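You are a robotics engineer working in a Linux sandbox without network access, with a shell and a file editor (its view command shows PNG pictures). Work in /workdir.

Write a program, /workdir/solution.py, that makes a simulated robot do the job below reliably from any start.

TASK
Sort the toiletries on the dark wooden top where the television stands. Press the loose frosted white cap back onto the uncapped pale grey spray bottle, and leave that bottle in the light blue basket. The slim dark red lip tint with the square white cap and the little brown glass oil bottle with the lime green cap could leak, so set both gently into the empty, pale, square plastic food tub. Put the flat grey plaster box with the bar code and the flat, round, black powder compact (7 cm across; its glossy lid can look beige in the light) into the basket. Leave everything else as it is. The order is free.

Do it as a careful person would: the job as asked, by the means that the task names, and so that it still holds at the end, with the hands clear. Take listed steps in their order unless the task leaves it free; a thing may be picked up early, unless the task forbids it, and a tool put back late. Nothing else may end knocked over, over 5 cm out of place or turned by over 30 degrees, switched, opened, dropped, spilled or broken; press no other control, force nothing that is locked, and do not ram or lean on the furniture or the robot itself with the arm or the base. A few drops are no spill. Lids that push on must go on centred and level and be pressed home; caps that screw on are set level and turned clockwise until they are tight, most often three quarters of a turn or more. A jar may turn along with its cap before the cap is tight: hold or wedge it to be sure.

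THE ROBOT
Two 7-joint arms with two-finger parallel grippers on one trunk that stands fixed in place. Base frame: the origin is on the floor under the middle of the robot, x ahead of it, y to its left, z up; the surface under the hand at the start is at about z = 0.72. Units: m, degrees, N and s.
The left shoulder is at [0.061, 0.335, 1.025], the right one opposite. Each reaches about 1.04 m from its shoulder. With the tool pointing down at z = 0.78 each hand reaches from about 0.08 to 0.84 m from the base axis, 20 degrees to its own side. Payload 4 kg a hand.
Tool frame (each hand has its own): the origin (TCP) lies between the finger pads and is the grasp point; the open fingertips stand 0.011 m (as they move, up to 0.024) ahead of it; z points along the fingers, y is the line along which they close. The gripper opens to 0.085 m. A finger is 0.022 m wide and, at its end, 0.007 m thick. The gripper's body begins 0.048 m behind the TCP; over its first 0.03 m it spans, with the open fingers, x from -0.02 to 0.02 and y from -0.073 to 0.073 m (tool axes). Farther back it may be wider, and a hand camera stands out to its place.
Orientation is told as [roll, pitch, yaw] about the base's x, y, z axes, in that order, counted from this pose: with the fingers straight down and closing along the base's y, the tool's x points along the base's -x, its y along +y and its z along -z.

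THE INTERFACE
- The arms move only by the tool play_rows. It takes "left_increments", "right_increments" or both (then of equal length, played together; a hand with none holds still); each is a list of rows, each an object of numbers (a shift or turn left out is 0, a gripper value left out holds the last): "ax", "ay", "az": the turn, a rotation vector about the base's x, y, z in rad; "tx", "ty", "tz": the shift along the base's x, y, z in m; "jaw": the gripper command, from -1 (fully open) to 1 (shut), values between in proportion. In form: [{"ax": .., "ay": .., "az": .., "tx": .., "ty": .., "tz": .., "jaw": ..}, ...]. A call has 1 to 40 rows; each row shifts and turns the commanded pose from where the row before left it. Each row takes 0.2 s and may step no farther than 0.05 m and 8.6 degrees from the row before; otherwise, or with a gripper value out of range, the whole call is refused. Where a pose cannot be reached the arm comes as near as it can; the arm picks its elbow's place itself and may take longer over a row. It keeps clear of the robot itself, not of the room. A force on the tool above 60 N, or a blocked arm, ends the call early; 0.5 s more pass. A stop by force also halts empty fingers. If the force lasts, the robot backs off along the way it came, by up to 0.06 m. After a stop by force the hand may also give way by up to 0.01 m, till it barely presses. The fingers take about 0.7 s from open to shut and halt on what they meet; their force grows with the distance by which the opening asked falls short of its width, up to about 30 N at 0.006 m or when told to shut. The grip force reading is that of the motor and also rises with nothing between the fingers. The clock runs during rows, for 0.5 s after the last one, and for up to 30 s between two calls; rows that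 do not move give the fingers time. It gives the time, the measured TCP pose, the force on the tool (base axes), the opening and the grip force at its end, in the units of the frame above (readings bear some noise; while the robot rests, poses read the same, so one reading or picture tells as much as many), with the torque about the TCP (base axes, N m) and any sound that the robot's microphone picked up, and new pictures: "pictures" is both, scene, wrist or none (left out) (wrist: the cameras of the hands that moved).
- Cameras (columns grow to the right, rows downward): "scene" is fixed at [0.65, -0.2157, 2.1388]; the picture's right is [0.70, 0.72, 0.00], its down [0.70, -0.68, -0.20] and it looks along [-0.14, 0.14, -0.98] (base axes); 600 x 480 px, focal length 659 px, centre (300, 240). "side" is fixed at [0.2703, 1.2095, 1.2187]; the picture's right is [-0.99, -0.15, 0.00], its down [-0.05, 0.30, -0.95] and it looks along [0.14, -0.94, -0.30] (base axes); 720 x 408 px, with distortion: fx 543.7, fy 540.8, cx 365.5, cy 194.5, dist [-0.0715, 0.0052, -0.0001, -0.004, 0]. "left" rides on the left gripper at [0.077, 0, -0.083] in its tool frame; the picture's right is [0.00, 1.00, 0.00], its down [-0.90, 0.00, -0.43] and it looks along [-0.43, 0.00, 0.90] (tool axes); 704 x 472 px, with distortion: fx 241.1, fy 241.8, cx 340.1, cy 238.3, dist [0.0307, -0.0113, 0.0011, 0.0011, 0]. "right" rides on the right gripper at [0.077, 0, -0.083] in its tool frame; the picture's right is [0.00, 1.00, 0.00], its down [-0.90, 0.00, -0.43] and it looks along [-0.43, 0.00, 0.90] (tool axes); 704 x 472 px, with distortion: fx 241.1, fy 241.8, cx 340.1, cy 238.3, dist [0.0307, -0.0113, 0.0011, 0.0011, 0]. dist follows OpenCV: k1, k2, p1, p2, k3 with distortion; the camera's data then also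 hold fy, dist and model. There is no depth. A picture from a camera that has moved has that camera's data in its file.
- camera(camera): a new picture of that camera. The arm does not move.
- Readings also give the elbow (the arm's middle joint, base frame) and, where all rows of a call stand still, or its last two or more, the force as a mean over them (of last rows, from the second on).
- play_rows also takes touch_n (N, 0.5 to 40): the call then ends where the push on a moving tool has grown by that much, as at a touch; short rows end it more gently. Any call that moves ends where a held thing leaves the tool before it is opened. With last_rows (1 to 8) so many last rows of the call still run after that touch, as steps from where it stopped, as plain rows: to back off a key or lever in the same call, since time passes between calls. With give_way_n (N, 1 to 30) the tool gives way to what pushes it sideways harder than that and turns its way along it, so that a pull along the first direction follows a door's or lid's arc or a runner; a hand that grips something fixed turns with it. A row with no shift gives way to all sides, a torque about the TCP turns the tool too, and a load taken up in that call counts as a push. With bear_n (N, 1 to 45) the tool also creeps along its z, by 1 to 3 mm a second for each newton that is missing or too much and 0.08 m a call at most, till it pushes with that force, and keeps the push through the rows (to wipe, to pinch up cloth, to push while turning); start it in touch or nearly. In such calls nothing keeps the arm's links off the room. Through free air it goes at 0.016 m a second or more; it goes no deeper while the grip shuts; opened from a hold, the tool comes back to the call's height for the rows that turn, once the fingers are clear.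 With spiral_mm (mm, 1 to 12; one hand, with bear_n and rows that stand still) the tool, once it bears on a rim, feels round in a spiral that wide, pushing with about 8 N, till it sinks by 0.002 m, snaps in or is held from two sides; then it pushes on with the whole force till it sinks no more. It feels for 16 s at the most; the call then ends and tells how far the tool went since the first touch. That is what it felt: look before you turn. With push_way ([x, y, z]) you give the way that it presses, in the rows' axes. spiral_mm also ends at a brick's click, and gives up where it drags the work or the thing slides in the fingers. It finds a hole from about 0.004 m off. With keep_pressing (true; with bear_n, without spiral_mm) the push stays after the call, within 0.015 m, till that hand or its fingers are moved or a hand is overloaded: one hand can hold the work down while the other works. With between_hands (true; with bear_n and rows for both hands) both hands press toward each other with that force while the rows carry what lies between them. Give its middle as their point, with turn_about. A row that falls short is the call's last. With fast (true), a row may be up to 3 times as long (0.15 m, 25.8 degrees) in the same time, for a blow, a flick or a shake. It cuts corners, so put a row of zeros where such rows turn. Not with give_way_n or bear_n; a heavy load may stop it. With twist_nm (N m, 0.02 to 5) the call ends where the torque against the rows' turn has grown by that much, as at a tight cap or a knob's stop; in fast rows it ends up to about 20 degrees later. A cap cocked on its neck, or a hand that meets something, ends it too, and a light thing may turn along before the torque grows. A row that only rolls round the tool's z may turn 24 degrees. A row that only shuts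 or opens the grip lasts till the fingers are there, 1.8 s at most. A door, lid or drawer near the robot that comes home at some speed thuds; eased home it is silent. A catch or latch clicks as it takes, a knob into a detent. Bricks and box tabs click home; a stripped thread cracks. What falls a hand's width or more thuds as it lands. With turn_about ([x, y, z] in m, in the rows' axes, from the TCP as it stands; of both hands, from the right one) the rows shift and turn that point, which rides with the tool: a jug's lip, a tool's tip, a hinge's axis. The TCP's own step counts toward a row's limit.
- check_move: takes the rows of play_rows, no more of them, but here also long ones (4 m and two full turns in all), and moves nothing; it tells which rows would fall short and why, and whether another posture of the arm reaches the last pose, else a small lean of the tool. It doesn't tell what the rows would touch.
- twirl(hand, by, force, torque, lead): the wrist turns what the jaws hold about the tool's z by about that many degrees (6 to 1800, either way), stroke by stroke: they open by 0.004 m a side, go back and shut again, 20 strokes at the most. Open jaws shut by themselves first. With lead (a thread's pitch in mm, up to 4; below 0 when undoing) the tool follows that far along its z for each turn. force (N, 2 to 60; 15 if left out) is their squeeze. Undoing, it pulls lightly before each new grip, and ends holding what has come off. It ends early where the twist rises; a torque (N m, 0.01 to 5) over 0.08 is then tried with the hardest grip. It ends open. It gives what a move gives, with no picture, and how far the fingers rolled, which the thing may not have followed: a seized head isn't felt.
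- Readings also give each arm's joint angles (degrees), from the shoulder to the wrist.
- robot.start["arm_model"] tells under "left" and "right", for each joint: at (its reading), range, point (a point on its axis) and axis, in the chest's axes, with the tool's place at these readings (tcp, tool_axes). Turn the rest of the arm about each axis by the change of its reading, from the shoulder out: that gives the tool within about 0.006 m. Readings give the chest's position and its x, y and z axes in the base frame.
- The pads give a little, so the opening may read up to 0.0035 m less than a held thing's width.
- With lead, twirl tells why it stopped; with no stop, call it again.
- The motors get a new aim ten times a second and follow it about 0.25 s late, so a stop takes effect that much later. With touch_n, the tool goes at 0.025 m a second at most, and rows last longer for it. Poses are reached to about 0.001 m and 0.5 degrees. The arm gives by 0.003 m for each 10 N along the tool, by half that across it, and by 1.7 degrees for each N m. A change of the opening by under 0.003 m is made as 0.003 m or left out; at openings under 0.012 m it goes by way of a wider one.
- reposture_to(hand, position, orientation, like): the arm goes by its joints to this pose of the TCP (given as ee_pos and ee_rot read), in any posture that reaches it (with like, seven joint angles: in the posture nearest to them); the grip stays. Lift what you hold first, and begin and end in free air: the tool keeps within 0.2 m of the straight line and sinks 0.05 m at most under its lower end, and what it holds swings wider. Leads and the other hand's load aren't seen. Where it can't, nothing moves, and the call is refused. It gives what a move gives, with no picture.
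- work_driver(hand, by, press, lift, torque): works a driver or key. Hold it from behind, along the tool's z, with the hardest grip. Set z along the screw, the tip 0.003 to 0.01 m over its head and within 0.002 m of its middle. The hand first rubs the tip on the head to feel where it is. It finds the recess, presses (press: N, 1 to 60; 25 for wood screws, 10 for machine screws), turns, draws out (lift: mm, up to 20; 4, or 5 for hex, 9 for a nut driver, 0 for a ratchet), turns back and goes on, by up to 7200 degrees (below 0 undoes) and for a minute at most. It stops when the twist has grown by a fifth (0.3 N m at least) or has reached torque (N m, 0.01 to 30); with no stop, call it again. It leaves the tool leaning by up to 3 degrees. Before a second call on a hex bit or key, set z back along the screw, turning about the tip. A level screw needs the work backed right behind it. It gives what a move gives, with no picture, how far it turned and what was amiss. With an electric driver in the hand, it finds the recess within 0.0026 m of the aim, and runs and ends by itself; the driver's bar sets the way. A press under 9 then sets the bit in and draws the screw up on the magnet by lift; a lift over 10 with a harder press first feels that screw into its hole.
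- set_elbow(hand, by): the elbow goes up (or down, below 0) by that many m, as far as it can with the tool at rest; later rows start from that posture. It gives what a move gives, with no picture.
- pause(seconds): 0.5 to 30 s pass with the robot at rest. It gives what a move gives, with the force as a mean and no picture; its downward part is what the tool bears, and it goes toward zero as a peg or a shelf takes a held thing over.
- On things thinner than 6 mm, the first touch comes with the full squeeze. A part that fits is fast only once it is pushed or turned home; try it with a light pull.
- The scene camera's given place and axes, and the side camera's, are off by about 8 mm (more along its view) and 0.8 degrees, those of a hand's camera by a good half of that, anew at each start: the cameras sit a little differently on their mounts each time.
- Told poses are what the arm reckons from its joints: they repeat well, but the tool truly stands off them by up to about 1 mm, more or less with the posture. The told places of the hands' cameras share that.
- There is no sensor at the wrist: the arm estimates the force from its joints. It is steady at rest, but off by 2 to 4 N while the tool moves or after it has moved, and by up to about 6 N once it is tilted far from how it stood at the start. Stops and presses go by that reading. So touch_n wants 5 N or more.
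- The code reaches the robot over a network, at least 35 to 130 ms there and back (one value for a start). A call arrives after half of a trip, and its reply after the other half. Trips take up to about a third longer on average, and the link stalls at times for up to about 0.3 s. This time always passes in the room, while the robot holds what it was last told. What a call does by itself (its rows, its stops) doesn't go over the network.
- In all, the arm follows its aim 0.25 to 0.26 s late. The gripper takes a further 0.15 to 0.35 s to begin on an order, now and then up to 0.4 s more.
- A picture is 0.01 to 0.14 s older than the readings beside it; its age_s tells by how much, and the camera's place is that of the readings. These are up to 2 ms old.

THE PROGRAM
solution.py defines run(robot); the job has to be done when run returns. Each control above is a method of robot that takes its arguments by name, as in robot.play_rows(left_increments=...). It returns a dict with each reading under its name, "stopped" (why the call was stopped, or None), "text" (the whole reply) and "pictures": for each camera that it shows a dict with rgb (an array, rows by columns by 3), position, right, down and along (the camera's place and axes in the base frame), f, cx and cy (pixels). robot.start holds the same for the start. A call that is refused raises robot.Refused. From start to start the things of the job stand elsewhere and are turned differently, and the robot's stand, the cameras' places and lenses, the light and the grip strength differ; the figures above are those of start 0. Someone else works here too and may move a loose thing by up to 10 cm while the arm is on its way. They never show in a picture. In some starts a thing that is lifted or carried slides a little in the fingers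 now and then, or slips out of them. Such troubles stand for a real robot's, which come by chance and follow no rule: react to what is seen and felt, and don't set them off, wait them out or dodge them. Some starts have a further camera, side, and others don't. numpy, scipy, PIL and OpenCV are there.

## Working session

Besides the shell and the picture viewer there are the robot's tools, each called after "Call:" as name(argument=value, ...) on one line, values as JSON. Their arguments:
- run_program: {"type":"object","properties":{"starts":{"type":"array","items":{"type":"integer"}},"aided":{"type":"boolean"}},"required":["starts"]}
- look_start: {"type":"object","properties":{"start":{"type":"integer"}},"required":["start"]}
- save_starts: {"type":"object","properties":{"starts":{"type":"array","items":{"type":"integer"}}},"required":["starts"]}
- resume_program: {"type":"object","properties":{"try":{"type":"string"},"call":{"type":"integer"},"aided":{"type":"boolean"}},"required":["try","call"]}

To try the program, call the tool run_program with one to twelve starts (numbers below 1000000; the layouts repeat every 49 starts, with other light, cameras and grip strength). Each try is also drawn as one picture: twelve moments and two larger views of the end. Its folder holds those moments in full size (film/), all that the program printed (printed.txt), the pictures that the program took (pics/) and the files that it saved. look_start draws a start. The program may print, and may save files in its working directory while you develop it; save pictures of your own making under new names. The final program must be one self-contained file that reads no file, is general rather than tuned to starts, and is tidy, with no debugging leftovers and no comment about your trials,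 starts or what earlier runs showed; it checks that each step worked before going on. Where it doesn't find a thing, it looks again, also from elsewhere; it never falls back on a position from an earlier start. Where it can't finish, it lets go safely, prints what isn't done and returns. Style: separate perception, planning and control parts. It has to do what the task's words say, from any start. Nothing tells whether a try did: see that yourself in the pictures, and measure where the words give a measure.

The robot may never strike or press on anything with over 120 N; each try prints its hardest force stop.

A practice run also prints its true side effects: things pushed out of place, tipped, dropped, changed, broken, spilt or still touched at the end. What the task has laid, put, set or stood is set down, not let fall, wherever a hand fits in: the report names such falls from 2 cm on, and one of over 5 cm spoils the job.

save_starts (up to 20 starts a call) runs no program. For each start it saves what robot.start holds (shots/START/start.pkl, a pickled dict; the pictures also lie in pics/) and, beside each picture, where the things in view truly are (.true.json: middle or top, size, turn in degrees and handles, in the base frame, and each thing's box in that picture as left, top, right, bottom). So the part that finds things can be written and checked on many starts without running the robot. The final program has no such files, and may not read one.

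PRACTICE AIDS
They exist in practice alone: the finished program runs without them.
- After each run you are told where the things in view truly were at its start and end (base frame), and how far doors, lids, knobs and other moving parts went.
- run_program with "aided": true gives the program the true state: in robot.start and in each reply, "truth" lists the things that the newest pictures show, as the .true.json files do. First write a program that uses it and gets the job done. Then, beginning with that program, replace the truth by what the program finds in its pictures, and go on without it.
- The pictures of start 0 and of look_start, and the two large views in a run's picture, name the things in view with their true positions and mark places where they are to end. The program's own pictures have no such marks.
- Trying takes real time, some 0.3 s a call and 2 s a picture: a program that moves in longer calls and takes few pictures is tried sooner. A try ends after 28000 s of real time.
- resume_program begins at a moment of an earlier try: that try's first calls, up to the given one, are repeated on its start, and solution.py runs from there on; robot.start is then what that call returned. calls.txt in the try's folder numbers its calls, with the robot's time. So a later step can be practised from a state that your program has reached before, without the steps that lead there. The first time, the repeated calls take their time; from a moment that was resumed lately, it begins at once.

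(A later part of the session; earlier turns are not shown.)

```bash
cd /workdir && cat src/b_*.py | sed -n 1,330p
```

```text
# ======================================================================================
# Perception: pictures
# ======================================================================================

@dataclass(frozen=True)
class Grid:
    """A level patch of square cells; rows run along the frame's x, columns along its y."""
    frame: Pose
    shape: tuple
    cell: float

    @staticmethod
    def around(point, radius, cell):
        n = 2 * round(radius / cell) + 1
        corner = at_height(point[:2] - (n // 2) * cell, 0.0)
        return Grid(Pose(corner, np.eye(3)), (n, n), cell)

    def place(self, row, column, z):
        local = np.stack(np.broadcast_arrays(row * self.cell, column * self.cell, z), -1)
        return self.frame.p + local @ self.frame.R.T

    def places(self, z):
        return self.place(*np.indices(self.shape), z)

    def index(self, points):
        return ((points - self.frame.p) @ self.frame.R)[..., :2] / self.cell


def tone(values):
    """Pixel values on a logarithmic scale, on which a change of the light is only an offset."""
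    return np.log(values + 20)


class View:
    """An undistorted picture, the pose of its camera, and which pixels show the room.

    A hand's camera is placed by the pose of its tool, so that the two agree with each other.
    """

    def __init__(self, camera, picture, tool=None, opening=None):
        self.camera, self.tool, self.opening = camera, tool, opening
        raw = np.ascontiguousarray(picture["rgb"], np.uint8)
        self.size = raw.shape[1::-1]
        self.K = np.array([[picture["f"], 0, picture["cx"]],
                           [0, picture.get("fy", picture["f"]), picture["cy"]], [0, 0, 1.0]])
        maps = cv2.initUndistortRectifyMap(self.K, np.array(picture.get("dist", [0] * 5), float),
                                           None, self.K, self.size, cv2.CV_32FC1)
        self.rgb = cv2.remap(raw, *maps, cv2.INTER_CUBIC)
        covered = cv2.remap(np.ones(raw.shape[:2], np.uint8), *maps, cv2.INTER_NEAREST)
        self.covered = cv2.erode(covered, np.ones((5, 5)), borderValue=0)
        self.smooth = cv2.GaussianBlur(self.rgb.astype(np.float32), (0, 0), 0.7)
        tones = tone(self.smooth[::4, ::4])
        self.white = float(np.percentile(tones.mean(2), 90))
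        self.white_rgb = np.percentile(tones, 90, axis=(0, 1))
        axes = np.column_stack([picture[k] for k in ("right", "down", "along")])
        self.told = Pose(np.array(picture["position"], float), Rotation.from_matrix(axes).as_matrix())
        if tool is not None:
            self.told = tool @ CAMERA_MOUNT
        self.remount(None)

    def remount(self, error):
        """Take the camera to sit off its told pose by `error` (None where that is not known)."""
        self.pose = self.told if error is None else self.told @ error
        self.mask = self.covered.copy()
        if self.tool is not None:
            for half, corners in hand_links(self.opening):
                link = np.array([(x, *c) for x in (-half, half) for c in corners])
                self.hide(self.tool.apply(link), 18 if error is None else 4)

    def hide(self, points, margin):
        """Mask the outline of these points, widened by so many pixels."""
        hull = cv2.convexHull(np.clip(self.project(points), -5000, 5000).astype(np.int32))
        cv2.fillConvexPoly(self.mask, hull, 0)
        cv2.polylines(self.mask, [hull], True, 0, 2 * margin)

    def project(self, points):
        q = (points - self.pose.p) @ self.pose.R @ self.K.T
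        return np.where(q[..., 2:] > 1e-3, q[..., :2] / np.maximum(q[..., 2:], 1e-3), -1e4)

    def sample(self, image, points, mode=cv2.INTER_LINEAR):
        pixels = self.project(points).astype(np.float32).reshape(-1, points.shape[-2], 2)
        return cv2.remap(image, pixels, None, mode).reshape(points.shape[:-1] + image.shape[2:])

    def shows(self, points):
        return self.sample(self.mask, points, cv2.INTER_NEAREST) > 0

    def pixel_size(self, points):
        return ((points - self.pose.p) @ self.pose.R[:, 2]) / self.K[0, 0]

    def flatten(self, grid, z):
        """The picture's tones as seen on the level plane at height z, and which cells it shows."""
        origin = grid.place(0, 0, z)
        steps = [grid.place(0, 1, z) - origin, grid.place(1, 0, z) - origin, origin - self.pose.p]
        H = self.K @ self.pose.R.T @ np.column_stack(steps)
        size, inverse = grid.shape[::-1], cv2.WARP_INVERSE_MAP
        image = cv2.warpPerspective(tone(self.smooth), H, size, flags=inverse | cv2.INTER_LINEAR)
        shown = cv2.warpPerspective(self.mask, H, size, flags=inverse | cv2.INTER_NEAREST)
        rows, columns = np.ogrid[:grid.shape[0], :grid.shape[1]]
        ahead = H[2, 0] * columns + H[2, 1] * rows + H[2, 2] > 0.02
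        return image, (cv2.erode(shown, np.ones((3, 3))) > 0) & ahead


def gradients(image):
    """Change per cell along the rows' and the columns' index."""
    return (cv2.Sobel(image, cv2.CV_32F, 0, 1, scale=1 / 8), cv2.Sobel(image, cv2.CV_32F, 1, 0, scale=1 / 8))


def find_front_edge(views):
    """A frame on the straight edge where the bright floor gives way to the dark top.

    Its x points from the edge into the top, its y along the edge. The pictures agree better on its
    direction than on its place: from before the top, the dark cabinet under it shows as well.
    """
    grid = Grid.around(np.array([0.45, 0.0]), 0.9, 0.005)
    places = grid.places(TOP)
    angles, bin_width, bins = np.arange(-80.0, 80.0, 0.5), 0.01, 100
    votes = np.zeros((len(views), len(angles), bins))
    for view, own in zip(views, votes):
        image, shown = view.flatten(grid, TOP)
        bright = ramp(image[..., 0] - view.white_rgb[0], -0.7, -0.35).astype(np.float32)
        darker = -np.stack(gradients(cv2.GaussianBlur(bright, (0, 0), 1.0)), -1)
        strength = np.linalg.norm(darker, axis=-1)
        wide = cv2.blur(bright, (17, 17))
        ok = shown & (strength > 0.08) & (wide > 0.25) & (wide < 0.75)
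        spots, toward, weight = places[ok], azimuth(darker[ok]), strength[ok]
        for row, angle in enumerate(angles):
            near = np.abs(toward - angle) < 6
            own[row] = np.histogram(spots[near] @ way(angle), bins, (0, bins * bin_width), weights=weight[near])[0]
    votes = ndimage.gaussian_filter(votes, (0, 1.5, 0.8))
    votes[..., :10] = 0
    direction = angles[votes.max(2).sum(0).argmax()]
    votes = votes.sum(0) * (np.abs(angles - direction) < 6)[:, None]
    row, column = np.unravel_index(votes.argmax(), votes.shape)
    return Pose(way(angles[row]) * (column + 0.5) * bin_width, about_z(angles[row]))


def find_blue_patch(views, edge):
    """How far along the edge the largest light blue patch lies."""
    grid = Grid(edge.shifted(-edge.R[:, 1]), (20, 200), 0.01)
    evidence = np.zeros(grid.shape[1])
    for view in views:
        image, shown = view.flatten(grid, TOP + 0.07)
        red, green, blue = np.moveaxis(image, -1, 0)
        bright = ramp(blue - view.white_rgb[2], -1.0, -0.5)
        evidence += (shown * bright * ramp(blue - red, 0.1, 0.3) * ramp(green - red, 0.05, 0.15)).sum(0)
    return ndimage.gaussian_filter1d(evidence, 8).argmax() * grid.cell - 1.0


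# ======================================================================================
# Perception: how a hand's camera really sits
# ======================================================================================

def landmarks(view):
    """Rays (camera frame) and descriptors of the picture's distinct spots."""
    grey = (255 * (cv2.cvtColor(view.rgb, cv2.COLOR_RGB2GRAY) / 255.0) ** 0.7).astype(np.uint8)
    spots, codes = cv2.SIFT_create(1500, contrastThreshold=0.015).detectAndCompute(grey, view.mask)
    if len(spots) < 2:
        return np.zeros((0, 3)), np.zeros((0, 128), np.float32)
    pixels = np.array([(s.pt[0] - 0.25, s.pt[1] - 0.25, 1.0) for s in spots])
    return unit(pixels @ np.linalg.inv(view.K).T), np.sqrt(codes / codes.sum(1, keepdims=True))


def match(codes_a, codes_b):
    """Indices of the descriptors that clearly belong together."""
    likeness = codes_a @ codes_b.T
    rows, best = np.arange(len(likeness)), likeness.argmax(1)
    second = np.partition(likeness, -2, axis=1)[:, -2]
    ok = (1 - likeness[rows, best] < 0.56 * (1 - second)) & (likeness.argmax(0)[best] == rows)
    return rows[ok], best[ok]


def fingertip_edges():
    """Points on the silhouette of the fully open pads (tool frame), the edges' ways and normals."""
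    half, gap, tip = OPEN_PADS
    rows = []
    for s in (-1, 1):
        rows += [((half, s * (gap + y), tip), (0, 1, 0), (0, 0, 1)) for y in np.linspace(0.002, 0.005, 8)]
        rows += [((x, s * gap, tip), (1, 0, 0), (0, -s, 0)) for x in np.linspace(-0.005, 0.008, 10)]
        rows += [((-half, s * gap, tip - z), (0, 0, 1), (0, -s, 0)) for z in np.linspace(0.004, 0.018, 10)]
    return np.moveaxis(np.array(rows), 1, 0)


def fingertip_rays(views):
    """Rays (camera frame) to the points of fingertip_edges, from pictures with open fingers."""
    tips, ways, normals = fingertip_edges()
    backlit = copy(views[0])
    backlit.smooth = np.percentile([view.smooth for view in views], 85, axis=0).astype(np.float32)
    backlit.pose, grey = CAMERA_MOUNT, tone(backlit.smooth.mean(2))
    across, along = np.arange(-0.018, 0.0181, 0.001), np.arange(-0.024, 0.0241, 0.002)
    shifts = np.array(list(product(across, across, along))) @ CAMERA_MOUNT.R.T

    def contrast(part):
        beside, within = (backlit.sample(grey, tips + 0.0008 * s * normals - part[:, None]) for s in (1, -1))
        return np.clip(beside - within, -0.3, 0.3).mean(1)

    contrasts = np.concatenate([contrast(part) for part in np.array_split(shifts, 8)])
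    backlit.pose = CAMERA_MOUNT.shifted(shifts[contrasts.argmax()])
    _, shift, _ = trace_edges(backlit, tips, normals, ways, 0.001)
    return unit(backlit.pose.inverse().apply(tips + shift[:, None] * normals))


def find_mount_error(views):
    """How the camera sits off its told pose, from pictures with open fingers; None if unsure.

    The rays to each spot of the room have to meet, and the fingertips have to show where they are.
    """
    marks = [landmarks(view) for view in views]
    pairs = []
    for a, b in combinations(range(len(views)), 2):
        apart = np.linalg.norm(views[a].told.p - views[b].told.p)
        if 0.03 < apart < 0.25 and len(marks[a][0]) and len(marks[b][0]):
            i, j = match(marks[a][1], marks[b][1])
            pairs.append((views[a].told, views[b].told, marks[a][0][i], marks[b][0][j]))
    if len(views) < 4 or sum(len(pair[2]) for pair in pairs) < 200:
        return None
    focal, tip_rays = views[0].K[0, 0], fingertip_rays(views)
    tips, tip_ways, _ = fingertip_edges()

    def error_of(x):
        return Pose(x[:3], Rotation.from_rotvec(x[3:]).as_matrix())

    def room_misses(x):
        error, pixels = error_of(x), []
        for told_a, told_b, rays_a, rays_b in pairs:
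            a, b = told_a @ error, told_b @ error
            rays_a, rays_b = rays_a @ a.R.T, rays_b @ b.R.T
            plane_a, plane_b = np.cross(a.p - b.p, rays_a), np.cross(a.p - b.p, rays_b)
            pixels.append(focal * np.sum(plane_a * rays_b, 1) / np.sqrt(np.sum(plane_a ** 2 + plane_b ** 2, 1)))
        return np.concatenate(pixels)

    def tip_misses(x):
        camera = CAMERA_MOUNT @ error_of(x)
        return focal * np.sum(unit(np.cross(tips - camera.p, tip_ways)) * (tip_rays @ camera.R.T), 1)

    x = least_squares(lambda x: np.r_[tip_misses(x), 1000 * x[3:]], np.zeros(6), x_scale=1e-3).x
    plausible = np.abs(room_misses(x)) < 12
    for spread in (2.0, 1.0, 0.4):
        x = least_squares(lambda x: np.r_[room_misses(x)[plausible], np.tile(tip_misses(x), 10)], x,
                          loss="cauchy", f_scale=spread, x_scale=1e-3).x
    agree = max(np.median(np.abs(room_misses(x))), np.median(np.abs(tip_misses(x)))) < 1.0
    return error_of(x) if agree else None


# ======================================================================================
# Perception: things
# ======================================================================================

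@dataclass(frozen=True)
class Sighting:
    pose: Pose
    support: float      # the share of its visible outline that the pictures bear out
    likeness: float     # how well its colours fit

    @property
    def score(self):
        return self.support * self.likeness


def edge_field(views, grid, z):
    """Edge directions (as doubled angles) on a plane, averaged: only what lies in it adds up."""
    field_sum, weights = np.zeros(grid.shape, np.complex64), np.zeros(grid.shape, np.float32)
    places = grid.places(z).astype(np.float32)
    for view in views:
        image, shown = view.flatten(grid, z)
        if shown.any():
            gx, gy = gradients(image)
            xx, yy, xy = (cv2.transform(a, np.full((1, 3), 1 / 3)) for a in (gx * gx, gy * gy, gx * gy))
            offset = places - view.pose.p.astype(np.float32)
            weight = shown / np.einsum("ijk,ijk->ij", offset, offset) ** 2
            field_sum += (xx - yy + 2j * xy) * (weight / (xx + yy + 0.04 ** 2))
            weights += weight
    return field_sum / np.maximum(weights, 1e-6)


def outline_peaks(thing, field, grid, z, count, within):
    """The poses at which the thing's outline best follows the edges of a field."""
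    points, normals = thing.edges(grid.cell)
    on_top = points[:, 2] == thing.height
    points, normals = points[on_top], normals[on_top]
    radius = np.hypot(*thing.top[:2]) / 2
    half = int(radius / grid.cell) + 3
    turns = 1 if thing.round else int(np.ceil(np.radians(thing.symmetry) * radius / (1.5 * grid.cell)))
    yaws = np.arange(turns) * thing.symmetry / turns
    parts = [cv2.GaussianBlur(part, (0, 0), 0.6) for part in (field.real.copy(), field.imag.copy())]
    best, best_yaw = np.zeros(grid.shape, np.float32), np.zeros(grid.shape)
    for yaw in yaws:
        cells = np.round((points @ about_z(yaw).T)[:, :2] / grid.cell).astype(int) + half
        kernel = np.zeros((2 * half + 1,) * 2, complex)
        np.add.at(kernel, tuple(cells.T), np.exp(2j * np.radians(azimuth(normals) + yaw)) / len(points))
        response = sum(cv2.filter2D(part, -1, k.astype(np.float32), borderType=cv2.BORDER_CONSTANT)
                       for part, k in zip(parts, (kernel.real, kernel.imag)))
        best_yaw[response > best] = yaw
        best = np.maximum(best, response)
    rows, columns = np.nonzero((best == cv2.dilate(best, np.ones((7, 7)))) & (best > 0.12) & within)
    order = np.argsort(-best[rows, columns])[:count]
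    return [(best[r, c], Pose(grid.place(r, c, z - thing.height), grid.frame.R @ about_z(best_yaw[r, c])))
            for r, c in zip(rows[order], columns[order])]


def colours_at(thing, pose, views):
    """The colours of the thing's top if it stood at this pose; None if no picture shows it."""
    short = thing.top[1]
    insets = [thing.rim / 2] if thing.rim else np.array([0.14, 0.24, 0.34, 0.44]) * short
    inside = pose.apply(np.vstack([thing.ring(float(inset), short / 12)[0] for inset in insets]))
    beside = pose.apply(thing.ring(-0.004, short / 12)[0])
    rows = []
    for view in sorted(views, key=lambda v: np.linalg.norm(v.pose.p - pose.p))[:8]:
        shown, shown_beside = view.shows(inside), view.shows(beside)
        if shown.mean() > 0.3 and shown_beside.mean() > 0.2:
            colours = tone(view.sample(view.smooth, inside)[shown])
            red, green, blue = np.median(colours, 0)
            dark, light, bright = np.percentile(colours.mean(1), [10, 50, 90])
            around = np.median(tone(view.sample(view.smooth, beside)[shown_beside]).mean(1))
            hues = colours[:, [0, 2]] - colours[:, [1]] - (red - green, blue - green)
            rows.append((red - green, blue - green, light - view.white, light - around, bright - dark,
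                         np.percentile(np.abs(hues).sum(1), 85)))
    return Colours(*np.median(rows, 0)) if rows else None


def trace_edges(view, points, normals, ways, reach):
    """For points of an outline: whether the view shows them, how far along the normal an edge
    lies, and how sharp that edge is (little where it runs across the outline's way)."""
    size = view.pixel_size(points)
    offsets = np.linspace(-1, 1, 21) * (reach + 1.5 * size)[:, None]
    lines = points[:, None] + offsets[..., None] * normals[:, None]
    colours = view.sample(view.smooth, lines)
    gap = offsets[:, 1] - offsets[:, 0]
    slope = np.linalg.norm(colours[:, 2:] - colours[:, :-2], axis=-1) * (size / (2 * gap))[:, None]
```

```bash
cd /workdir && cat src/b_*.py | sed -n 331,630p
```

```text
    inner = slope[:, 1:-1]
    peaks = inner * (inner >= slope[:, :-2]) * (inner > slope[:, 2:])
    at = (peaks * np.exp(-0.5 * (offsets[:, 2:-2] / reach) ** 2)).argmax(1)
    rows = np.arange(len(at))
    before, peak, after = slope[rows, at], slope[rows, at + 1], slope[rows, at + 2]
    between = np.clip(0.5 * (after - before) / np.maximum(2 * peak - before - after, 1e-6), -1, 1)
    aside = view.sample(view.smooth, lines[rows, at + 2, None] + (ways * size[:, None])[:, None] * [[-1], [1]])
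    crossing = np.linalg.norm(aside[:, 1] - aside[:, 0], axis=-1) / 2
    level = np.linalg.norm(colours[rows, at + 2], axis=-1) + 35
    shown = view.shows(lines[:, ::10]).all(1)
    return shown, offsets[rows, at + 2] + gap * between, (peaks[rows, at] - 2.5 * crossing) / level


def fit_outline(thing, pose, views, free="xy", reach=0.003):
    """Move the pose till the thing's outline lies on the pictures' edges; also gives the support.

    `free` names what may change besides the turn about its axis: x, y, z and t for the tilt.
    """
    local, local_normals = thing.edges(min(thing.top[1] / 14, 0.004))
    views = sorted(views, key=lambda v: np.linalg.norm(v.pose.p - pose.p))[:8]
    stiffness = np.array([1e-6 if c in free else 1e6 for c in "xyztt"] + [1e6 if thing.round else 1e-9, 0.05])
    support = 0.0
    for window in (reach, reach / 2, 0.001, 0.001):
        points, normals, axis = pose.apply(local), local_normals @ pose.R.T, pose.R[:, 2]
        centre = pose.p + thing.height * axis
        rows, shifts, weights, sizes, votes = [], [], [], [], []
        for view in views:
            shown, shift, step = trace_edges(view, points, normals, np.cross(axis, normals), window)
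            rays = unit(points - view.pose.p)
            lever = normals - axis * (np.sum(rays * normals, 1) / (rays @ axis))[:, None]
            jacobian = np.column_stack([lever @ pose.R, np.cross(points - centre, lever) @ pose.R, np.ones(len(rays))])
            rows.append(jacobian[shown])
            shifts.append(shift[shown])
            weights.append(ramp(step, 0.005, 0.025)[shown])
            sizes.append(view.pixel_size(points)[shown])
            votes.append(np.full(shown.sum(), shown.mean()))
        rows, shifts, weights, sizes, votes = map(np.concatenate, (rows, shifts, weights, sizes, votes))
        if len(rows) < 0.3 * len(local):
            return pose, 0.0
        x, tolerance = np.zeros(7), 0.0003 + 0.5 * sizes
        for widen in (4, 2, 1, 1):
            agree = 1 / (1 + ((shifts - rows @ x) / (widen * tolerance)) ** 2)
            weight = weights * agree * (0.001 / tolerance) ** 2
            weight /= max(weight.sum(), 1e-9)
            x = np.linalg.solve(rows.T * weight @ rows + np.diag(stiffness), rows.T * weight @ shifts)
        near = np.abs(shifts - rows @ np.r_[x[:6], np.clip(x[6], -0.0008, 0.0008)]) < 1.3 * tolerance
        support = float(np.average(weights * near, weights=votes / sizes ** 2))
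        axes = pose.R @ Rotation.from_rotvec(x[3:6]).as_matrix()
        pose = Pose(centre + pose.R @ x[:3] - thing.height * axes[:, 2], axes)
    return pose, support


def views_of(point, views):
    """The views by the camera that came nearest to the point: one camera agrees best with itself."""
    nearest = sorted(views, key=lambda view: np.linalg.norm(view.pose.p - point))[:5]
    camera = max(HANDS, key=lambda side: sum(view.camera == side for view in nearest))
    return [view for view in views if view.camera == camera]


def examine(thing, pose, views, free="xy", reach=0.003):
    """What the pictures say of a thing that is thought to be at about this pose."""
    if thing.parts and not pose.upright:
        return fit_rod(thing, pose[None], views, reach, level=True)
    pose, support = fit_outline(thing, pose, views, free, reach)
    colours = colours_at(thing, pose, views)
    return Sighting(pose, support, float(thing.looks(colours)) if colours else 0.0)


def sighting_on_top(thing, views, grid, within):
    """Where on a grid the pictures best show this thing, on the top or a container's floor; None if nowhere."""
    foot = TOP + FLOOR / 2
    z = foot + thing.height
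    rated = []
    for strength, pose in outline_peaks(thing, edge_field(views, grid, z), grid, z, 12, within):
        colours = colours_at(thing, pose, views)
        if colours:
            rated.append((strength * thing.looks(colours), pose))
    found = [examine(thing, pose, views_of(pose.p, views), "xyz")
             for merit, pose in sorted(rated, key=lambda r: -r[0])[:3] if merit > 0.02]
    return max((s for s in found if abs(s.pose.p[2] - foot) < 0.006), key=lambda s: s.score, default=None)


def sighting_in_fingers(thing, pose, view, farthest):
    """Where a held thing shows that may have slid from this pose, a little up or as far down as given."""
    fits = [fit_outline(thing, pose.shifted(z * UP), [view], "z", 0.004) for z in np.arange(-0.028, 0.0201, 0.004)]
    possible = [fit for fit in fits if -farthest < fit[0].p[2] - pose.p[2] < 0.02]
    best, _ = max(possible, key=lambda fit: fit[1], default=(pose, 0.0))
    return examine(thing, best, [view], "z")


def sighting_in_basket(thing, basket, views):
    """Where a flat thing shows that lies, maybe aslant, on what is in the basket; None if nowhere."""
    grid, views = Grid.around(basket.p, BASKET.top[0] / 2, 0.0015), views_of(basket.p, views)
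    within = outside(BASKET, (grid.places(TOP) - basket.p) @ basket.R) < -0.02
    peaks = [peak for z in TOP + np.arange(0.065, 0.125, 0.01)
             for peak in outline_peaks(thing, edge_field(views, grid, z), grid, z, 3, within)]
    tilts = Rotation.from_rotvec(np.radians(24) * np.vstack([np.zeros(3), way(np.arange(0.0, 360, 45))])).as_matrix()
    fits = [fit_outline(thing, Pose(pose.p + thing.height * (UP - tilt[:, 2]), tilt @ pose.R), views, "xyzt", 0.004)
            for _, pose in sorted(peaks, key=lambda peak: -peak[0])[:8] for tilt in tilts]
    return examine(thing, max(fits, key=lambda fit: fit[1])[0], views, "xyzt") if fits else None


# ======================================================================================
# Perception: slim things that have toppled
# ======================================================================================

def plain_colours(tones, view):
    return Colours(tones[..., 0] - tones[..., 1], tones[..., 2] - tones[..., 1], tones.mean(-1) - view.white)


def colour_peaks(looks, views, grid, within, count):
    """The points above a grid at which most pictures show this colour."""
    levels = TOP + np.arange(0.012, 0.13, 0.008)
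    votes, seen = np.zeros((2, len(levels), *grid.shape), np.float32)
    for (level, z), view in product(enumerate(levels), views):
        image, shown = view.flatten(grid, z)
        votes[level] += shown * looks(plain_colours(image, view))
        seen[level] += shown
    share = ndimage.gaussian_filter(votes / (seen + 1), (0.5, 0.004 / grid.cell, 0.004 / grid.cell))
    level, row, column = np.nonzero((share == ndimage.maximum_filter(share, (5, 7, 7))) & (share > 0.12) & within)
    return grid.place(row, column, levels[level])[np.argsort(-share[level, row, column])[:count]]


@lru_cache(None)
def part_pattern(part):
    """Points (along, sideways, toward the camera) that should show a part's colour, and points that should not."""
    radius, along = part.width / 2, np.linspace(part.low + 0.002, part.high - 0.002, 6)
    on = [(a, *(radius * way(angle))[[1, 0]]) for a in along for angle in (-50.0, 0.0, 50.0)]
    beside = [(a, s * (radius + 0.003), 0.0) for a in along for s in (-1, 1)]
    beyond = [(a, s * radius / 2, radius / 2) for a in (part.low - 0.006, part.high + 0.006) for s in (-1, 0, 1)]
    return np.array(on + beside + beyond).reshape(2, -1, 3)


def rod_fits(thing, ends, view):
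    """How well a picture shows a slim thing with its foot and top at each pair of ends, from 0 to 1."""
    axes = unit(ends[:, 1] - ends[:, 0])
    sideways = unit(np.cross(axes, ends.mean(1) - view.pose.p))
    frames, fits = np.stack([axes, sideways, np.cross(axes, sideways)], 1), []
    for part in thing.parts:
        points = ends[:, :1, None] + part_pattern(part) @ frames[:, None]
        shown, fitting = view.shows(points), part.looks(plain_colours(tone(view.sample(view.smooth, points)), view))
        on, off = (np.sum(shown * fitting, -1) / np.maximum(shown.sum(-1), 0.4 * shown.shape[-1])).T
        fits.append(on * (1 - (0.5 if fits else 1.0) * off) + 0.05)
    return np.prod(fits, 0) ** (1 / len(fits)) - 0.05


def fit_rod(thing, guesses, views, reach, level=False):
    """Jostle these poses of a slim thing, and breed from those that fit best; with `level`, heights are kept.

    The thing may be hidden in some pictures, so only the four that suit a pose best count.
    """
    ends, draws = guesses.apply(np.outer([0, thing.height], UP)), np.random.default_rng(0)
    views = sorted(views, key=lambda v: np.linalg.norm(v.pose.p - ends.mean((0, 1))))[:8]
    for spread in np.geomspace(reach, 0.0005, 12):
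        ends = np.resize(ends, (800, 2, 3)) + spread * draws.normal(size=(800, 2, 3)) * [1, 1, not level]
        ends = ends.mean(1, keepdims=True) + thing.height / 2 * unit(ends - ends[:, ::-1])
        fits = np.sort([rod_fits(thing, ends, view) for view in views], 0)[-4:].mean(0)
        ends = ends[np.argsort(-fits)[:25]]
    foot, top = np.median(ends, 0)
    axis = unit(top - foot)
    across = unit(np.cross(axis, guesses.R[0, :, 0]))
    return Sighting(Pose(foot, np.column_stack([np.cross(across, axis), across, axis])), float(fits.max()), 1.0)


def lying_axes(heading, slope):
    """The axes of a thing whose top points toward `heading` and up by `slope`; its x points down."""
    return tool_axes(heading, 90 + slope) * [-1, -1, 1]


def at_rest(thing, pose, floor_under):
    """This pose of a toppled thing, with each end that is about on a floor put right on it."""
    ends = pose.apply(np.outer([0, thing.height], UP))
    for end in ends:
        resting = floor_under(end) + thing.footprint[1] / 2 * np.linalg.norm(pose.R[:2, 2])
        if end[2] < resting + 0.008:
            end[2] = resting
    axis = unit(ends[1] - ends[0])
    return Pose(ends[0], lying_axes(azimuth(axis), np.degrees(np.arcsin(axis[2]))))


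def sighting_of_rod(thing, views, grid, within, floor_under):
    """Where above a grid the pictures best show a slim thing that lies or leans any way; None if nowhere."""
    telling, found = thing.parts[0], []
    axes = lying_axes(*(a.ravel() for a in np.meshgrid(np.arange(0.0, 360, 10), np.arange(-35.0, 90, 12))))
    for point in colour_peaks(telling.looks, views, grid, within, 5):
        own = views_of(point, views)
        rough = fit_rod(thing, Pose(point - (telling.low + telling.high) / 2 * axes[..., 2], axes), own, 0.007)
        found.append(fit_rod(thing, at_rest(thing, rough.pose, floor_under)[None], own, 0.002, level=True))
    return max(found, key=lambda s: s.score, default=None)


# ======================================================================================
# Perception: heights
# ======================================================================================

def disparities(left, right, span, band=130, overlap=20):
    """The disparity of each pixel of the left picture, worked out band by band to save memory."""
    matcher = cv2.StereoSGBM_create(0, span, 5, P1=600, P2=2400, disp12MaxDiff=1, preFilterCap=31,
                                    uniquenessRatio=12, speckleWindowSize=40, speckleRange=1,
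                                    mode=cv2.STEREO_SGBM_MODE_HH)
    bands = []
    for first in range(0, len(left), band):
        rows = slice(max(first - overlap, 0), first + band + overlap)
        bands.append(matcher.compute(left[rows], right[rows])[first - rows.start:][:band])
    return np.vstack(bands) / 16


def stereo_points(a, b):
    """Points of the room from two pictures taken side by side from above."""
    focal, width, height = a.K[0, 0], 680, 520
    base = np.linalg.norm(b.pose.p - a.pose.p)
    right = (b.pose.p - a.pose.p) / base
    along = unit(right * right[2] - UP)
    axes = np.column_stack([right, np.cross(along, right), along])
    above = (a.pose.p[2] + b.pose.p[2]) / 2 - TOP
    least = int(0.85 * focal * base / (above + 0.1))
    span = 16 * int(np.clip((focal * base / max(above - 0.16, 0.04) - least) // 16 + 1, 3, 10))
    images, masks, centres = [], [], [width / 2 + 80 - least / 2, width / 2 + 80 + least / 2]
    for view, centre in zip((a, b), centres):
        K = np.array([[focal, 0, centre], [0, focal, height / 2], [0, 0, 1]])
        H = K @ axes.T @ view.pose.R @ np.linalg.inv(view.K)
        images.append(cv2.warpPerspective((255 * (view.smooth / 255) ** 0.6).astype(np.uint8), H, (width, height)))
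        masks.append(cv2.warpPerspective(view.mask, H, (width, height), flags=cv2.INTER_NEAREST) > 0)
    disparity = disparities(*images, span)
    texture = cv2.blur(np.abs(gradients(cv2.cvtColor(images[0], cv2.COLOR_RGB2GRAY))[1]), (3, 3))
    rows, columns = np.nonzero((disparity > 0) & masks[0] & (texture > 1.5))
    disparity = disparity[rows, columns]
    partners = np.maximum(np.round(columns - disparity).astype(int), 0)
    differs = np.abs(images[0][rows, columns].astype(int) - images[1][rows, partners]).max(1)
    rays = np.column_stack([(columns - centres[0]) / focal, (rows - height / 2) / focal, np.ones(len(rows))])
    points = a.pose.p + rays @ axes.T * (focal * base / (disparity + least))[:, None]
    return points[masks[1][rows, partners] & (differs < 45)]


def find_relief(views, grid):
    """For each cell, the greatest height that several pairs of pictures agree on (else the top's)."""
    shape, lowest = (*grid.shape, 64), TOP - 4 * grid.cell
    votes, hit = np.zeros(shape, np.uint8), np.zeros(shape, bool)
    for a, b in combinations(views, 2):
        apart = b.pose.p - a.pose.p
        if a.camera == b.camera and 0.03 < np.linalg.norm(apart) < 0.16 and abs(unit(apart)[2]) < 0.55:
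            points = stereo_points(a, b)
            cells = np.round(np.column_stack([grid.index(points), (points[:, 2] - lowest) / grid.cell])).astype(int)
            seen = np.zeros(shape, bool)
            seen[tuple(cells[((cells >= 0) & (cells < shape)).all(1)].T)] = True
            hit |= seen
            votes += ndimage.maximum_filter(seen, (2, 2, 3))
    solid = hit & (votes >= 3)
    parts, _ = ndimage.label(ndimage.maximum_filter(solid, 2))
    solid &= np.bincount(parts[solid], minlength=parts.max() + 1)[parts] >= 20
    return np.maximum(lowest + grid.cell * (solid * np.arange(shape[2])).max(2), TOP)


def count_shades(views, grid, z, least=-np.inf, most=np.inf):
    """For each cell at height z: how many views show it so bright, in parts of the wood's brightness,
    and how many show it at all."""
    fitting, seen = np.zeros(grid.shape), np.zeros(grid.shape)
    front = slice(round(0.06 / grid.cell), round(0.21 / grid.cell))
    for view in views:
        on_top, shown = view.flatten(grid, TOP)
        if shown[front].any():
            wood = np.exp(np.percentile(on_top.max(2)[front][shown[front]], 30)) - 20
            image, shown = view.flatten(grid, z)
            brightness = np.exp(image.max(2)) - 20
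            fitting += shown & (brightness > least * wood) & (brightness < most * wood)
            seen += shown
    return fitting, seen


def find_bare_wood(views, grid):
    """The cells that are neither beyond the top nor covered by something flat and pale."""
    pale, seen = count_shades(views, grid, TOP, least=1.6)
    return pale < 0.6 * seen


def find_wall(views, grid):
    """For each column of the grid, the first row that is taken by the television; None if unseen.

    The television is the space above the top that looks black from everywhere. Beside it, the
    hands may go a little deeper.
    """
    black, seen = count_shades(views, grid, TOP + 0.08, most=0.6)
    depth = round(0.045 / grid.cell)
    is_black = (black > 0.8 * seen).astype(np.uint8)
    thick = cv2.morphologyEx(is_black, cv2.MORPH_OPEN, np.ones((depth | 1, 5)), borderValue=0)
    parts, count = ndimage.label(thick)
    if not count:
        return None
    screen = parts == np.bincount(parts[parts > 0]).argmax()
    face = int(np.median(screen.argmax(0)[screen.any(0)]))
    behind = slice(face + depth // 2, face + 2 * depth)
    taken = black[behind].sum(0) >= 0.6 * seen[behind].sum(0)
    taken = ndimage.minimum_filter1d(ndimage.maximum_filter1d(taken, 2 * depth + 1), 2 * depth + 1)
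    runs, _ = ndimage.label(taken)
    beside = ~np.isin(runs, runs[screen.any(0) & taken])
    return face + beside * round(0.06 / grid.cell) - round(0.006 / grid.cell)
```

```bash
cd /workdir && cat src/e_*.py
```

```text
# ======================================================================================
# The job
# ======================================================================================

ATTEMPTS = 9            # for each thing
PATIENCE = 6            # after so many of them, the other things come first
SURE = 0.5              # the least score at which a sighting counts where the thing is expected
FOUND = 0.6             # the least score at which it counts anywhere else
HUNCH = 0.35            # the least score at which it is worth a closer look
STILL = 0.006           # a thing that is seen farther than this from its place has been moved


class Workplace:
    """The arms and what they know of the room: getting about and looking round."""

    def __init__(self, robot):
        self.arms = {side: Arm(robot, side) for side in HANDS}
        pictures = robot.start["pictures"]
        views = [View(side, pictures[side], arm.pose, arm.opening) for side, arm in self.arms.items()]
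        views.append(View("scene", pictures["scene"]))
        self.room = Room(find_front_edge(views))
        self.middle = find_blue_patch(views, self.room.edge)
        self.surveys = 0
        self.handled = {}   # for each thing that has been picked up, the middle of its way
        self.hunches = {}   # for a thing that was not found, where something like it showed

    @property
    def sides(self):
        """The arms whose cameras are known well enough to work by."""
        return [side for side, arm in self.arms.items() if arm.mount_error is not None]

    def travel(self, arm, end):
        rise, across, sink = plan_path(self.room, arm.side, arm.pose, end, arm.opening, arm.roll, arm.hold)
        if np.linalg.norm(rise.p[-1] - arm.pose.p) > 0.003:
            arm.follow(rise, 2)
        arm.follow(across)
        if np.linalg.norm(end.p - across.p[-1]) > 0.003:
            arm.follow(sink, 2)
        arm.raise_elbow()

    def park(self, arm, others=()):
        """Bring an arm to rest, clear of the other one's way through these tool poses."""
        other = self.arms[other_side(arm.side)]
        for parking in plan_parking(self.room, arm.side, arm.pose, [other.pose, *others])[:6]:
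            with suppress(OutOfReach):
                if np.linalg.norm(parking.p - arm.pose.p) > 0.03 or arm.wound_up:
                    self.travel(arm, parking)
                if arm.wound_up:
                    arm.unwind()
                return

    def make_way(self, arm, tools):
        self.park(self.arms[other_side(arm.side)], tools)

    def get_ready(self):
        """Bring both hands level to the front of the top, where it is safe to turn them."""
        for arm in self.arms.values():
            depth = self.room.depth(arm.pose.p)
            if depth > 0.04:
                arm.go(arm.pose.shifted((0.03 - depth) * self.room.edge.R[:, 0]), 4)
        for arm in self.arms.values():
            if arm.wound_up:
                self.park(arm)

    def take_pictures(self, span):
        """Pictures of the top from a row of places along its edge, which differ from survey to survey."""
        room, views = self.room, []
        for side, stations in plan_stations(room, HANDS, self.middle, span).items():
            arm, own = self.arms[side], []
            tools = [plan_survey_view(room, side, along, n) for n, along in enumerate(stations, self.surveys)]
            tools = [tool for tool in tools if tool is not None]
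            self.make_way(arm, tools)
            arm.open_to(FULL_OPENING)
            for tool in tools:
                with suppress(OutOfReach):
                    self.travel(arm, tool)
                    own.append(arm.picture())
            if arm.mount_error is None:
                arm.mount_error = find_mount_error(own)
            if arm.mount_error is not None:
                for view in own:
                    view.remount(arm.mount_error)
                views += own
        self.surveys += 1
        if not views:
            raise Trouble("the top could not be seen")
        return views

    def survey(self, wanted):
        """Look the whole top over, find the wanted things on it and measure the relief of the rest."""
        room = self.room
        span = 0.6 if self.surveys and any(thing not in room.things for thing in wanted) else 0.48
        views = self.take_pictures(span)
        room.edge = find_front_edge(views)
        coarse, fine = (room.strip(self.middle, span + 0.22, 0.38, cell) for cell in (0.003, 0.0015))
        wall = find_wall(views, coarse)
        if wall is None:
            raise Trouble("the television could not be seen")
        reachable = np.arange(fine.shape[0])[:, None] < 2 * np.resize(wall.repeat(2), fine.shape[1]) - 8
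        for thing in wanted:
            self.locate(thing, views, fine, reachable)
        set_relief = partial(room.set_relief, coarse, find_relief(views, coarse), wall, find_bare_wood(views, coarse))
        set_relief()
        for thing in wanted:
            with suppress(OutOfReach):
                if thing not in room.things and self.look_closer(thing):
                    set_relief()
        if BASKET in room.things:
            self.middle = room.along(room.things[BASKET].p)

    def locate(self, thing, views, grid, within):
        """Note where these pictures show a thing, or that they don't; tells which."""
        room = self.room
        if thing in room.things and self.confirm(thing, views_of(room.things[thing].p, views)):
            return True
        last = room.things.pop(thing, None)
        on_top, in_basket = sighting_on_top(thing, views, grid, within), None
        if thing in self.handled and GOALS[thing] is BASKET and BASKET in room.things:
            in_basket = sighting_in_basket(thing, room.things[BASKET], views)
        expected = last is not None and room.contains(BASKET, last.p)
        if on_top and on_top.score > max(FOUND, in_basket.support if in_basket else 0.0):
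            foot = TOP if thing.rim else room.foot_height(on_top.pose.p)
            room.things[thing] = fit_outline(thing, Pose(at_height(on_top.pose.p, foot), on_top.pose.R), views)[0]
        elif in_basket and in_basket.support > (SURE if expected else FOUND):
            top = in_basket.pose.p + thing.height * in_basket.pose.R[:, 2]
            room.things[thing] = Pose(top - thing.height * UP, about_z(in_basket.pose.yaw))
        elif (toppled := self.sighting_toppled(thing, views)) and toppled.score > FOUND:
            room.things[thing] = toppled.pose
        else:
            self.hunches[thing] = max(filter(None, (on_top, toppled)), key=lambda s: s.score, default=None)
        return thing in room.things

    def sighting_toppled(self, thing, views):
        """Where a slim thing shows that may have fallen on its way; None if nowhere."""
        if not thing.parts or thing not in self.handled:
            return None
        grid = Grid.around(self.handled[thing], 0.35, 0.003)
        depths = self.room.depth(grid.places(TOP))
        return sighting_of_rod(thing, views, grid, (depths > 0) & (depths < 0.3), self.room.foot_height)

    def locate_near(self, thing, point, views):
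        grid = Grid.around(point, 0.14 + thing.top[0] / 2, 0.0015)
        return self.locate(thing, views, grid, np.linalg.norm((grid.places(0.0) - point)[..., :2], axis=-1) < 0.16)

    def confirm(self, thing, views):
        """Whether the pictures show the thing about where it was; if so, its pose is put right."""
        last = self.room.things[thing]
        seen = examine(thing, last, views, reach=0.004)
        if seen.support < SURE or level_distance(seen.pose.p, last.p) > STILL:
            return False
        self.room.things[thing] = seen.pose
        return True

    def look(self, arm):
        """A picture of the room. A held thing is checked for having slid in the fingers, and masked."""
        view = arm.picture()
        if arm.hold:
            thing = arm.hold.thing
            seen = sighting_in_fingers(thing, arm.load, view, arm.hold.overlap)
            if seen.support > SURE and np.linalg.norm(seen.pose.p - arm.load.p) > 0.002:
                arm.hold = arm.hold.found_at(arm.pose, seen.pose)
            view.hide(arm.load.apply(load_points(thing)), 4)
        return view

    def glances(self, arm, target, count, distance, axes):
        """So many pictures of a point from about this distance, with the hand turned to these axes."""
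        views = []
        for tool in islice(plan_glances(self.room, arm.side, axes, target, distance, arm.opening, arm.hold), 8):
            with suppress(OutOfReach):
                self.travel(arm, tool)
                views.append(self.look(arm))
            if len(views) == count:
                break
        if not views:
            raise OutOfReach(f"no place from which the {arm.side} hand could look")
        return views

    def look_closer(self, thing):
        """Look from near by at the place where something like the thing showed; whether it is found there."""
        room, hunch = self.room, self.hunches.pop(thing, None)
        if hunch is None or hunch.score < HUNCH:
            return False
        target = focus(thing, hunch.pose)
        arm = self.arms[nearest_side(self.sides, target)]
        tool = plan_view(room, arm.side, target + 0.24 * UP, target, room.edge.yaw, limit=6.0)
        if tool is None:
            return False
        self.make_way(arm, [tool])
        return self.locate_near(thing, target, self.glances(arm, target, 4, 0.2, tool.R))

    def look_around(self, arm, thing, count=3):
        """Find a thing again from a few places above where it was, and with it what belongs in it."""
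        room, last = self.room, self.room.things[thing]
        views = self.glances(arm, focus(thing, last), count, 0.22, arm.pose.R)
        held = arm.hold.thing if arm.hold else None
        contents = [other for other, pose in room.things.items()
                    if thing is TUB and other not in (TUB, held) and room.contains(TUB, pose.p)]
        for other in (thing, *contents):
            if not self.locate_near(other, last.p, views):
                raise Trouble(f"the {other.name} is not where it should be")
        if thing is BASKET and level_distance(last.p, room.things[BASKET].p) > STILL:
            raise Trouble("the basket has been moved")


class Job:
    """The steps of the job, each with its check."""

    def __init__(self, robot):
        self.place = Workplace(robot)
        self.room, self.arms = self.place.room, self.place.arms
        self.asides = cycle([0.0, 0.0, 0.0015, -0.0015])    # how far beside the bottle's axis the cap is tried

    @property
    def capped(self):
        return any(arm.snapped for arm in self.arms.values())

    def cap_is_over(self, height):
        """Whether the cap is known to be on the bottle, no more than this far above its seat."""
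        cap, bottle = self.room.things.get(CAP), self.room.things.get(BOTTLE)
        if cap is None or bottle is None:
            return False
        return level_distance(cap.p, bottle.p) < 0.01 and cap.p[2] - bottle.p[2] < CAP_SEAT + height

    def is_done(self, thing):
        if thing is CAP:
            return self.capped
        pose = self.room.things.get(thing)
        return pose is not None and pose.upright and self.room.contains(GOALS[thing], pose.p)

    def in_sight(self):
        """The things that a survey can find: not those that others may cover by now."""
        covered = [thing for thing, goal in GOALS.items() if goal is not TUB and self.is_done(thing)]
        if self.cap_is_over(0.03):
            covered.append(BOTTLE)
        return [thing for thing in THINGS if thing not in covered]

    def reach_for(self, arm, hold, pose):
        """Bring the open fingers down round a thing, looking on the way; False if it has been moved."""
        thing, room = hold.thing, self.room
        tool = hold.tool_at(pose)
        over = highest(thing, pose) - tool.p[2] + fingertip(hold.wide) + 0.012
        arm.open_to(min(arm.opening, hold.wide))
        self.place.travel(arm, tool.shifted((over + 0.04) * UP))
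        arm.open_to(hold.wide)
        for above in (over, 0.0, None):
            before = room.things[thing]
            if not self.place.confirm(thing, [arm.picture()]):
                return False
            tool = room.things[thing] @ before.inverse() @ tool
            if above is None:
                return True
            arm.settle(Pose(at_height(tool.p, arm.pose.p[2]), tool.R), 0.0008)
            if arm.lower_to(tool.p[2] + above, 0.004) and arm.pose.p[2] > tool.p[2] + 0.003:
                return False

    def take(self, thing):
        """Pick the thing up with a hold that serves for its goal; gives the arm that holds it."""
        room = self.room
        for _ in range(6):
            move = plan_move(room, thing, self.place.sides)
            arm, hold = self.arms[move.side], move.hold
            self.place.make_way(arm, [hold.tool_at(move.start), hold.tool_at(move.end)])
            room.things[thing] = move.start
            if self.reach_for(arm, hold, move.start):
                arm.grip(hold)
                self.place.handled[thing] = (move.start.p + move.end.p) / 2
                self.place.confirm(thing, [arm.picture()])
                arm.hold = hold.found_at(arm.pose, room.things[thing])
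                if move.final:
                    return arm
                self.leave(arm, move.end)
            self.place.look_around(arm, thing)
        raise Trouble(f"the fingers did not get round the {thing.name}")

    def aim(self, arm):
        """Carry the held thing to its goal and look at that; gives the pose in which to leave it.

        A container mostly shows well enough from right above; the bottle is hidden from there.
        """
        thing, room = arm.hold.thing, self.room
        goal = GOALS[thing]
        for from_above in (goal is not BOTTLE, False, False):
            pose, _ = plan_place(room, arm.side, arm.hold, goal_spots(room, thing))
            if pose is None:
                raise Trouble(f"no room for the {thing.name}")
            before, tool = room.things[goal], arm.hold.tool_at(pose)
            if from_above:
                self.place.travel(arm, tool.shifted(over_the_rim(goal, pose) * UP))
                views = [self.place.look(arm)]
            else:
                views = self.place.glances(arm, focus(goal, before), 1, 0.13 + goal.top[0] / 2, tool.R)
            if self.place.confirm(goal, views):
                return room.things[goal] @ before.inverse() @ pose
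            self.place.look_around(arm, goal)
        raise Trouble(f"the {goal.name} is not seen in the same place twice")

    def set_down(self, arm, pose, above, below):
        """Lower the held thing from so high above this pose to so far below; whether it came to bear."""
        tool = arm.hold.tool_at(pose)
        self.place.travel(arm, tool.shifted(above * UP))
        arm.settle(tool.shifted(above * UP), 0.0007)
        return arm.lower_to(tool.p[2] + 0.012, 0.004) or arm.lower_to(tool.p[2] - below)

    def release(self, arm):
        """Let go of what is held, and rise clear of it."""
        hold, pose = arm.hold, arm.load
        self.room.things[hold.thing] = Pose(pose.p, about_z(pose.yaw)) if pose.R[2, 2] > 0.7 else pose
        arm.open_to(hold.loose)
        arm.go(arm.pose.shifted((highest(hold.thing, pose) + 0.04 - arm.pose.p[2]) * UP))

    def leave(self, arm, pose):
        """Leave the held thing on the top, in this pose."""
        if not self.set_down(arm, pose, 0.03, 0.04) or arm.load.p[2] > pose.p[2] + 0.02:
            raise Trouble(f"the {arm.hold.thing.name} does not come to bear on the top")
        arm.hold = arm.hold.found_at(arm.pose, pose)
        self.release(arm)

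    def put(self, thing):
        """Move a thing into its container, and see that it is there.

        What lies in the basket gives way before it can be felt, so the thing is only nestled into that.
        """
        arm, goal = self.take(thing), GOALS[thing]
        soft = goal is BASKET
        for _ in range(3):
            pose = self.aim(arm)
            bears = self.set_down(arm, pose, over_the_rim(goal, pose), 0.013 if soft else 0.04)
            if (bears or soft) and arm.load.p[2] < pose.p[2] + 0.025:
                break
        else:
            raise Trouble(f"the {thing.name} does not come to bear in the {goal.name}")
        self.release(arm)
        self.place.look_around(arm, thing if soft else goal, 2)
        if not self.is_done(thing):
            raise Trouble(f"the {thing.name} did not stay in the {goal.name}")

    def hook_cap(self, arm, seat):
        """Lower the held cap onto the collar, and hook it over that if it catches; whether it went down."""
        collar = seat.shifted((COLLAR - CAP_SEAT) * UP)
        if not self.set_down(arm, collar, 0.032, 0.018) or arm.load.p[2] > collar.p[2] + 0.008:
            return False
        if arm.load.p[2] > collar.p[2] - 0.006 and not arm.snapped:
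            collar = Pose(at_height(collar.p, max(arm.load.p[2], collar.p[2] - 0.002)), collar.R)
            costs = hook_costs(self.room, arm.side, arm.hold, seat)
            tools = arm.hold.tool_at(collar @ hook(1 if costs[0] < costs[1] else -1))
            arm.go(arm.hold.tool_at(collar.shifted(0.008 * UP)))
            arm.settle(tools[0], 0.0006)
            arm.feel_along(tools[1:])
            arm.lower_to(arm.hold.tool_at(collar).p[2] - 0.015)
        return arm.snapped or arm.load.p[2] < collar.p[2] - 0.006

    def seat_cap(self):
        """Bring the cap down over the bottle's collar. A miss may cock it in the fingers: it is taken anew."""
        arm = self.take(CAP)
        seat = self.aim(arm)
        if not self.hook_cap(arm, seat.shifted(next(self.asides) * seat.R[:, 1])):
            arm.go(arm.hold.tool_at(Pose(arm.load.p + 0.04 * UP, seat.R)))
            raise Trouble("the cap does not go over the bottle's collar")
        self.release(arm)
        self.room.things[CAP] = seat

    def press_cap(self):
        """Press the cap home with the shut fingertips, unless it stands too high to be over the collar."""
        cap = self.room.things[CAP]
        side, tool = plan_press(self.room, self.place.sides, cap.p + CAP.height * UP)
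        arm = self.arms[side]
        self.place.make_way(arm, [tool])
        self.place.travel(arm, tool.shifted(0.04 * UP))
        arm.open_to(0.0)
        arm.settle(tool.shifted(0.018 * UP))
        if not arm.lower_to(tool.p[2] - 0.008):
            raise Trouble("the cap is no longer on the bottle")
        too_high = arm.pose.p[2] - tool.p[2]
        if too_high > 0.007:
            self.room.things[CAP] = cap.shifted(too_high * UP)
        else:
            arm.press_until_snap(48)
        arm.go(arm.pose.shifted(0.05 * UP))
        if not self.capped:
            raise Trouble("the cap did not snap on")

    def do(self, thing):
        for needed in (thing, GOALS[thing]):
            if needed not in self.room.things:
                raise Trouble(f"the {needed.name} was not found")
        if thing is not CAP:
            self.put(thing)
            return
        if not self.cap_is_over(0.004):
            self.seat_cap()
        if not self.capped:
            self.press_cap()

    def put_aside(self, arm):
        """Put the held thing on the top again; failing that, let it go on whatever bears it."""
        failed = []
        while arm.hold and len(failed) < 6:
            lying = arm.load.R[2, 2] < 0.7
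            spots = spare_spots(self.room, arm.hold.thing, arm.load.p, failed, None if lying else arm.load.yaw, lying)
            pose, _ = plan_place(self.room, arm.side, arm.hold, spots)
            if pose is None:
                break
            failed.append(focus(arm.hold.thing, pose))
            with suppress(Trouble):
                self.leave(arm, pose)
        with suppress(Trouble):
            if arm.hold and arm.lower_to(TOP):
                self.release(arm)

    def clear_hands(self):
        """Set down what is held, and bring both arms to rest."""
        for arm in sorted(self.arms.values(), key=lambda arm: arm.pose.p[2]):
            self.put_aside(arm)
            with suppress(Trouble):
                self.place.park(arm)

    def run(self):
        """Work through the steps, looking the top over again after each trouble; gives what is not done."""
        tries, troubles, unsure = dict.fromkeys(GOALS, 0), {}, True
        with suppress(Trouble):
            self.place.get_ready()
        while todo := [thing for thing in GOALS if not self.is_done(thing) and tries[thing] < ATTEMPTS]:
            thing = min(todo, key=lambda thing: tries[thing] // PATIENCE)
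            tries[thing] += 1
            try:
                if unsure:
                    self.place.survey(self.in_sight())
                    unsure = False
                if not self.is_done(thing):
                    self.do(thing)
            except Trouble as trouble:
                troubles[thing], unsure = trouble, True
                self.clear_hands()
                if any(arm.hold for arm in self.arms.values()):
                    break
        self.clear_hands()
        return {thing: troubles.get(thing, "not tried") for thing in GOALS if not self.is_done(thing)}


def run(robot):
    job = Job(robot)
    undone = job.run()
    for thing, trouble in undone.items():
        print(f"Not done: {thing.name} {'onto' if thing is CAP else 'into'} the {GOALS[thing].name} ({trouble})")
    if not undone:
        print("The bottle is capped and all four things are in their containers.")
```

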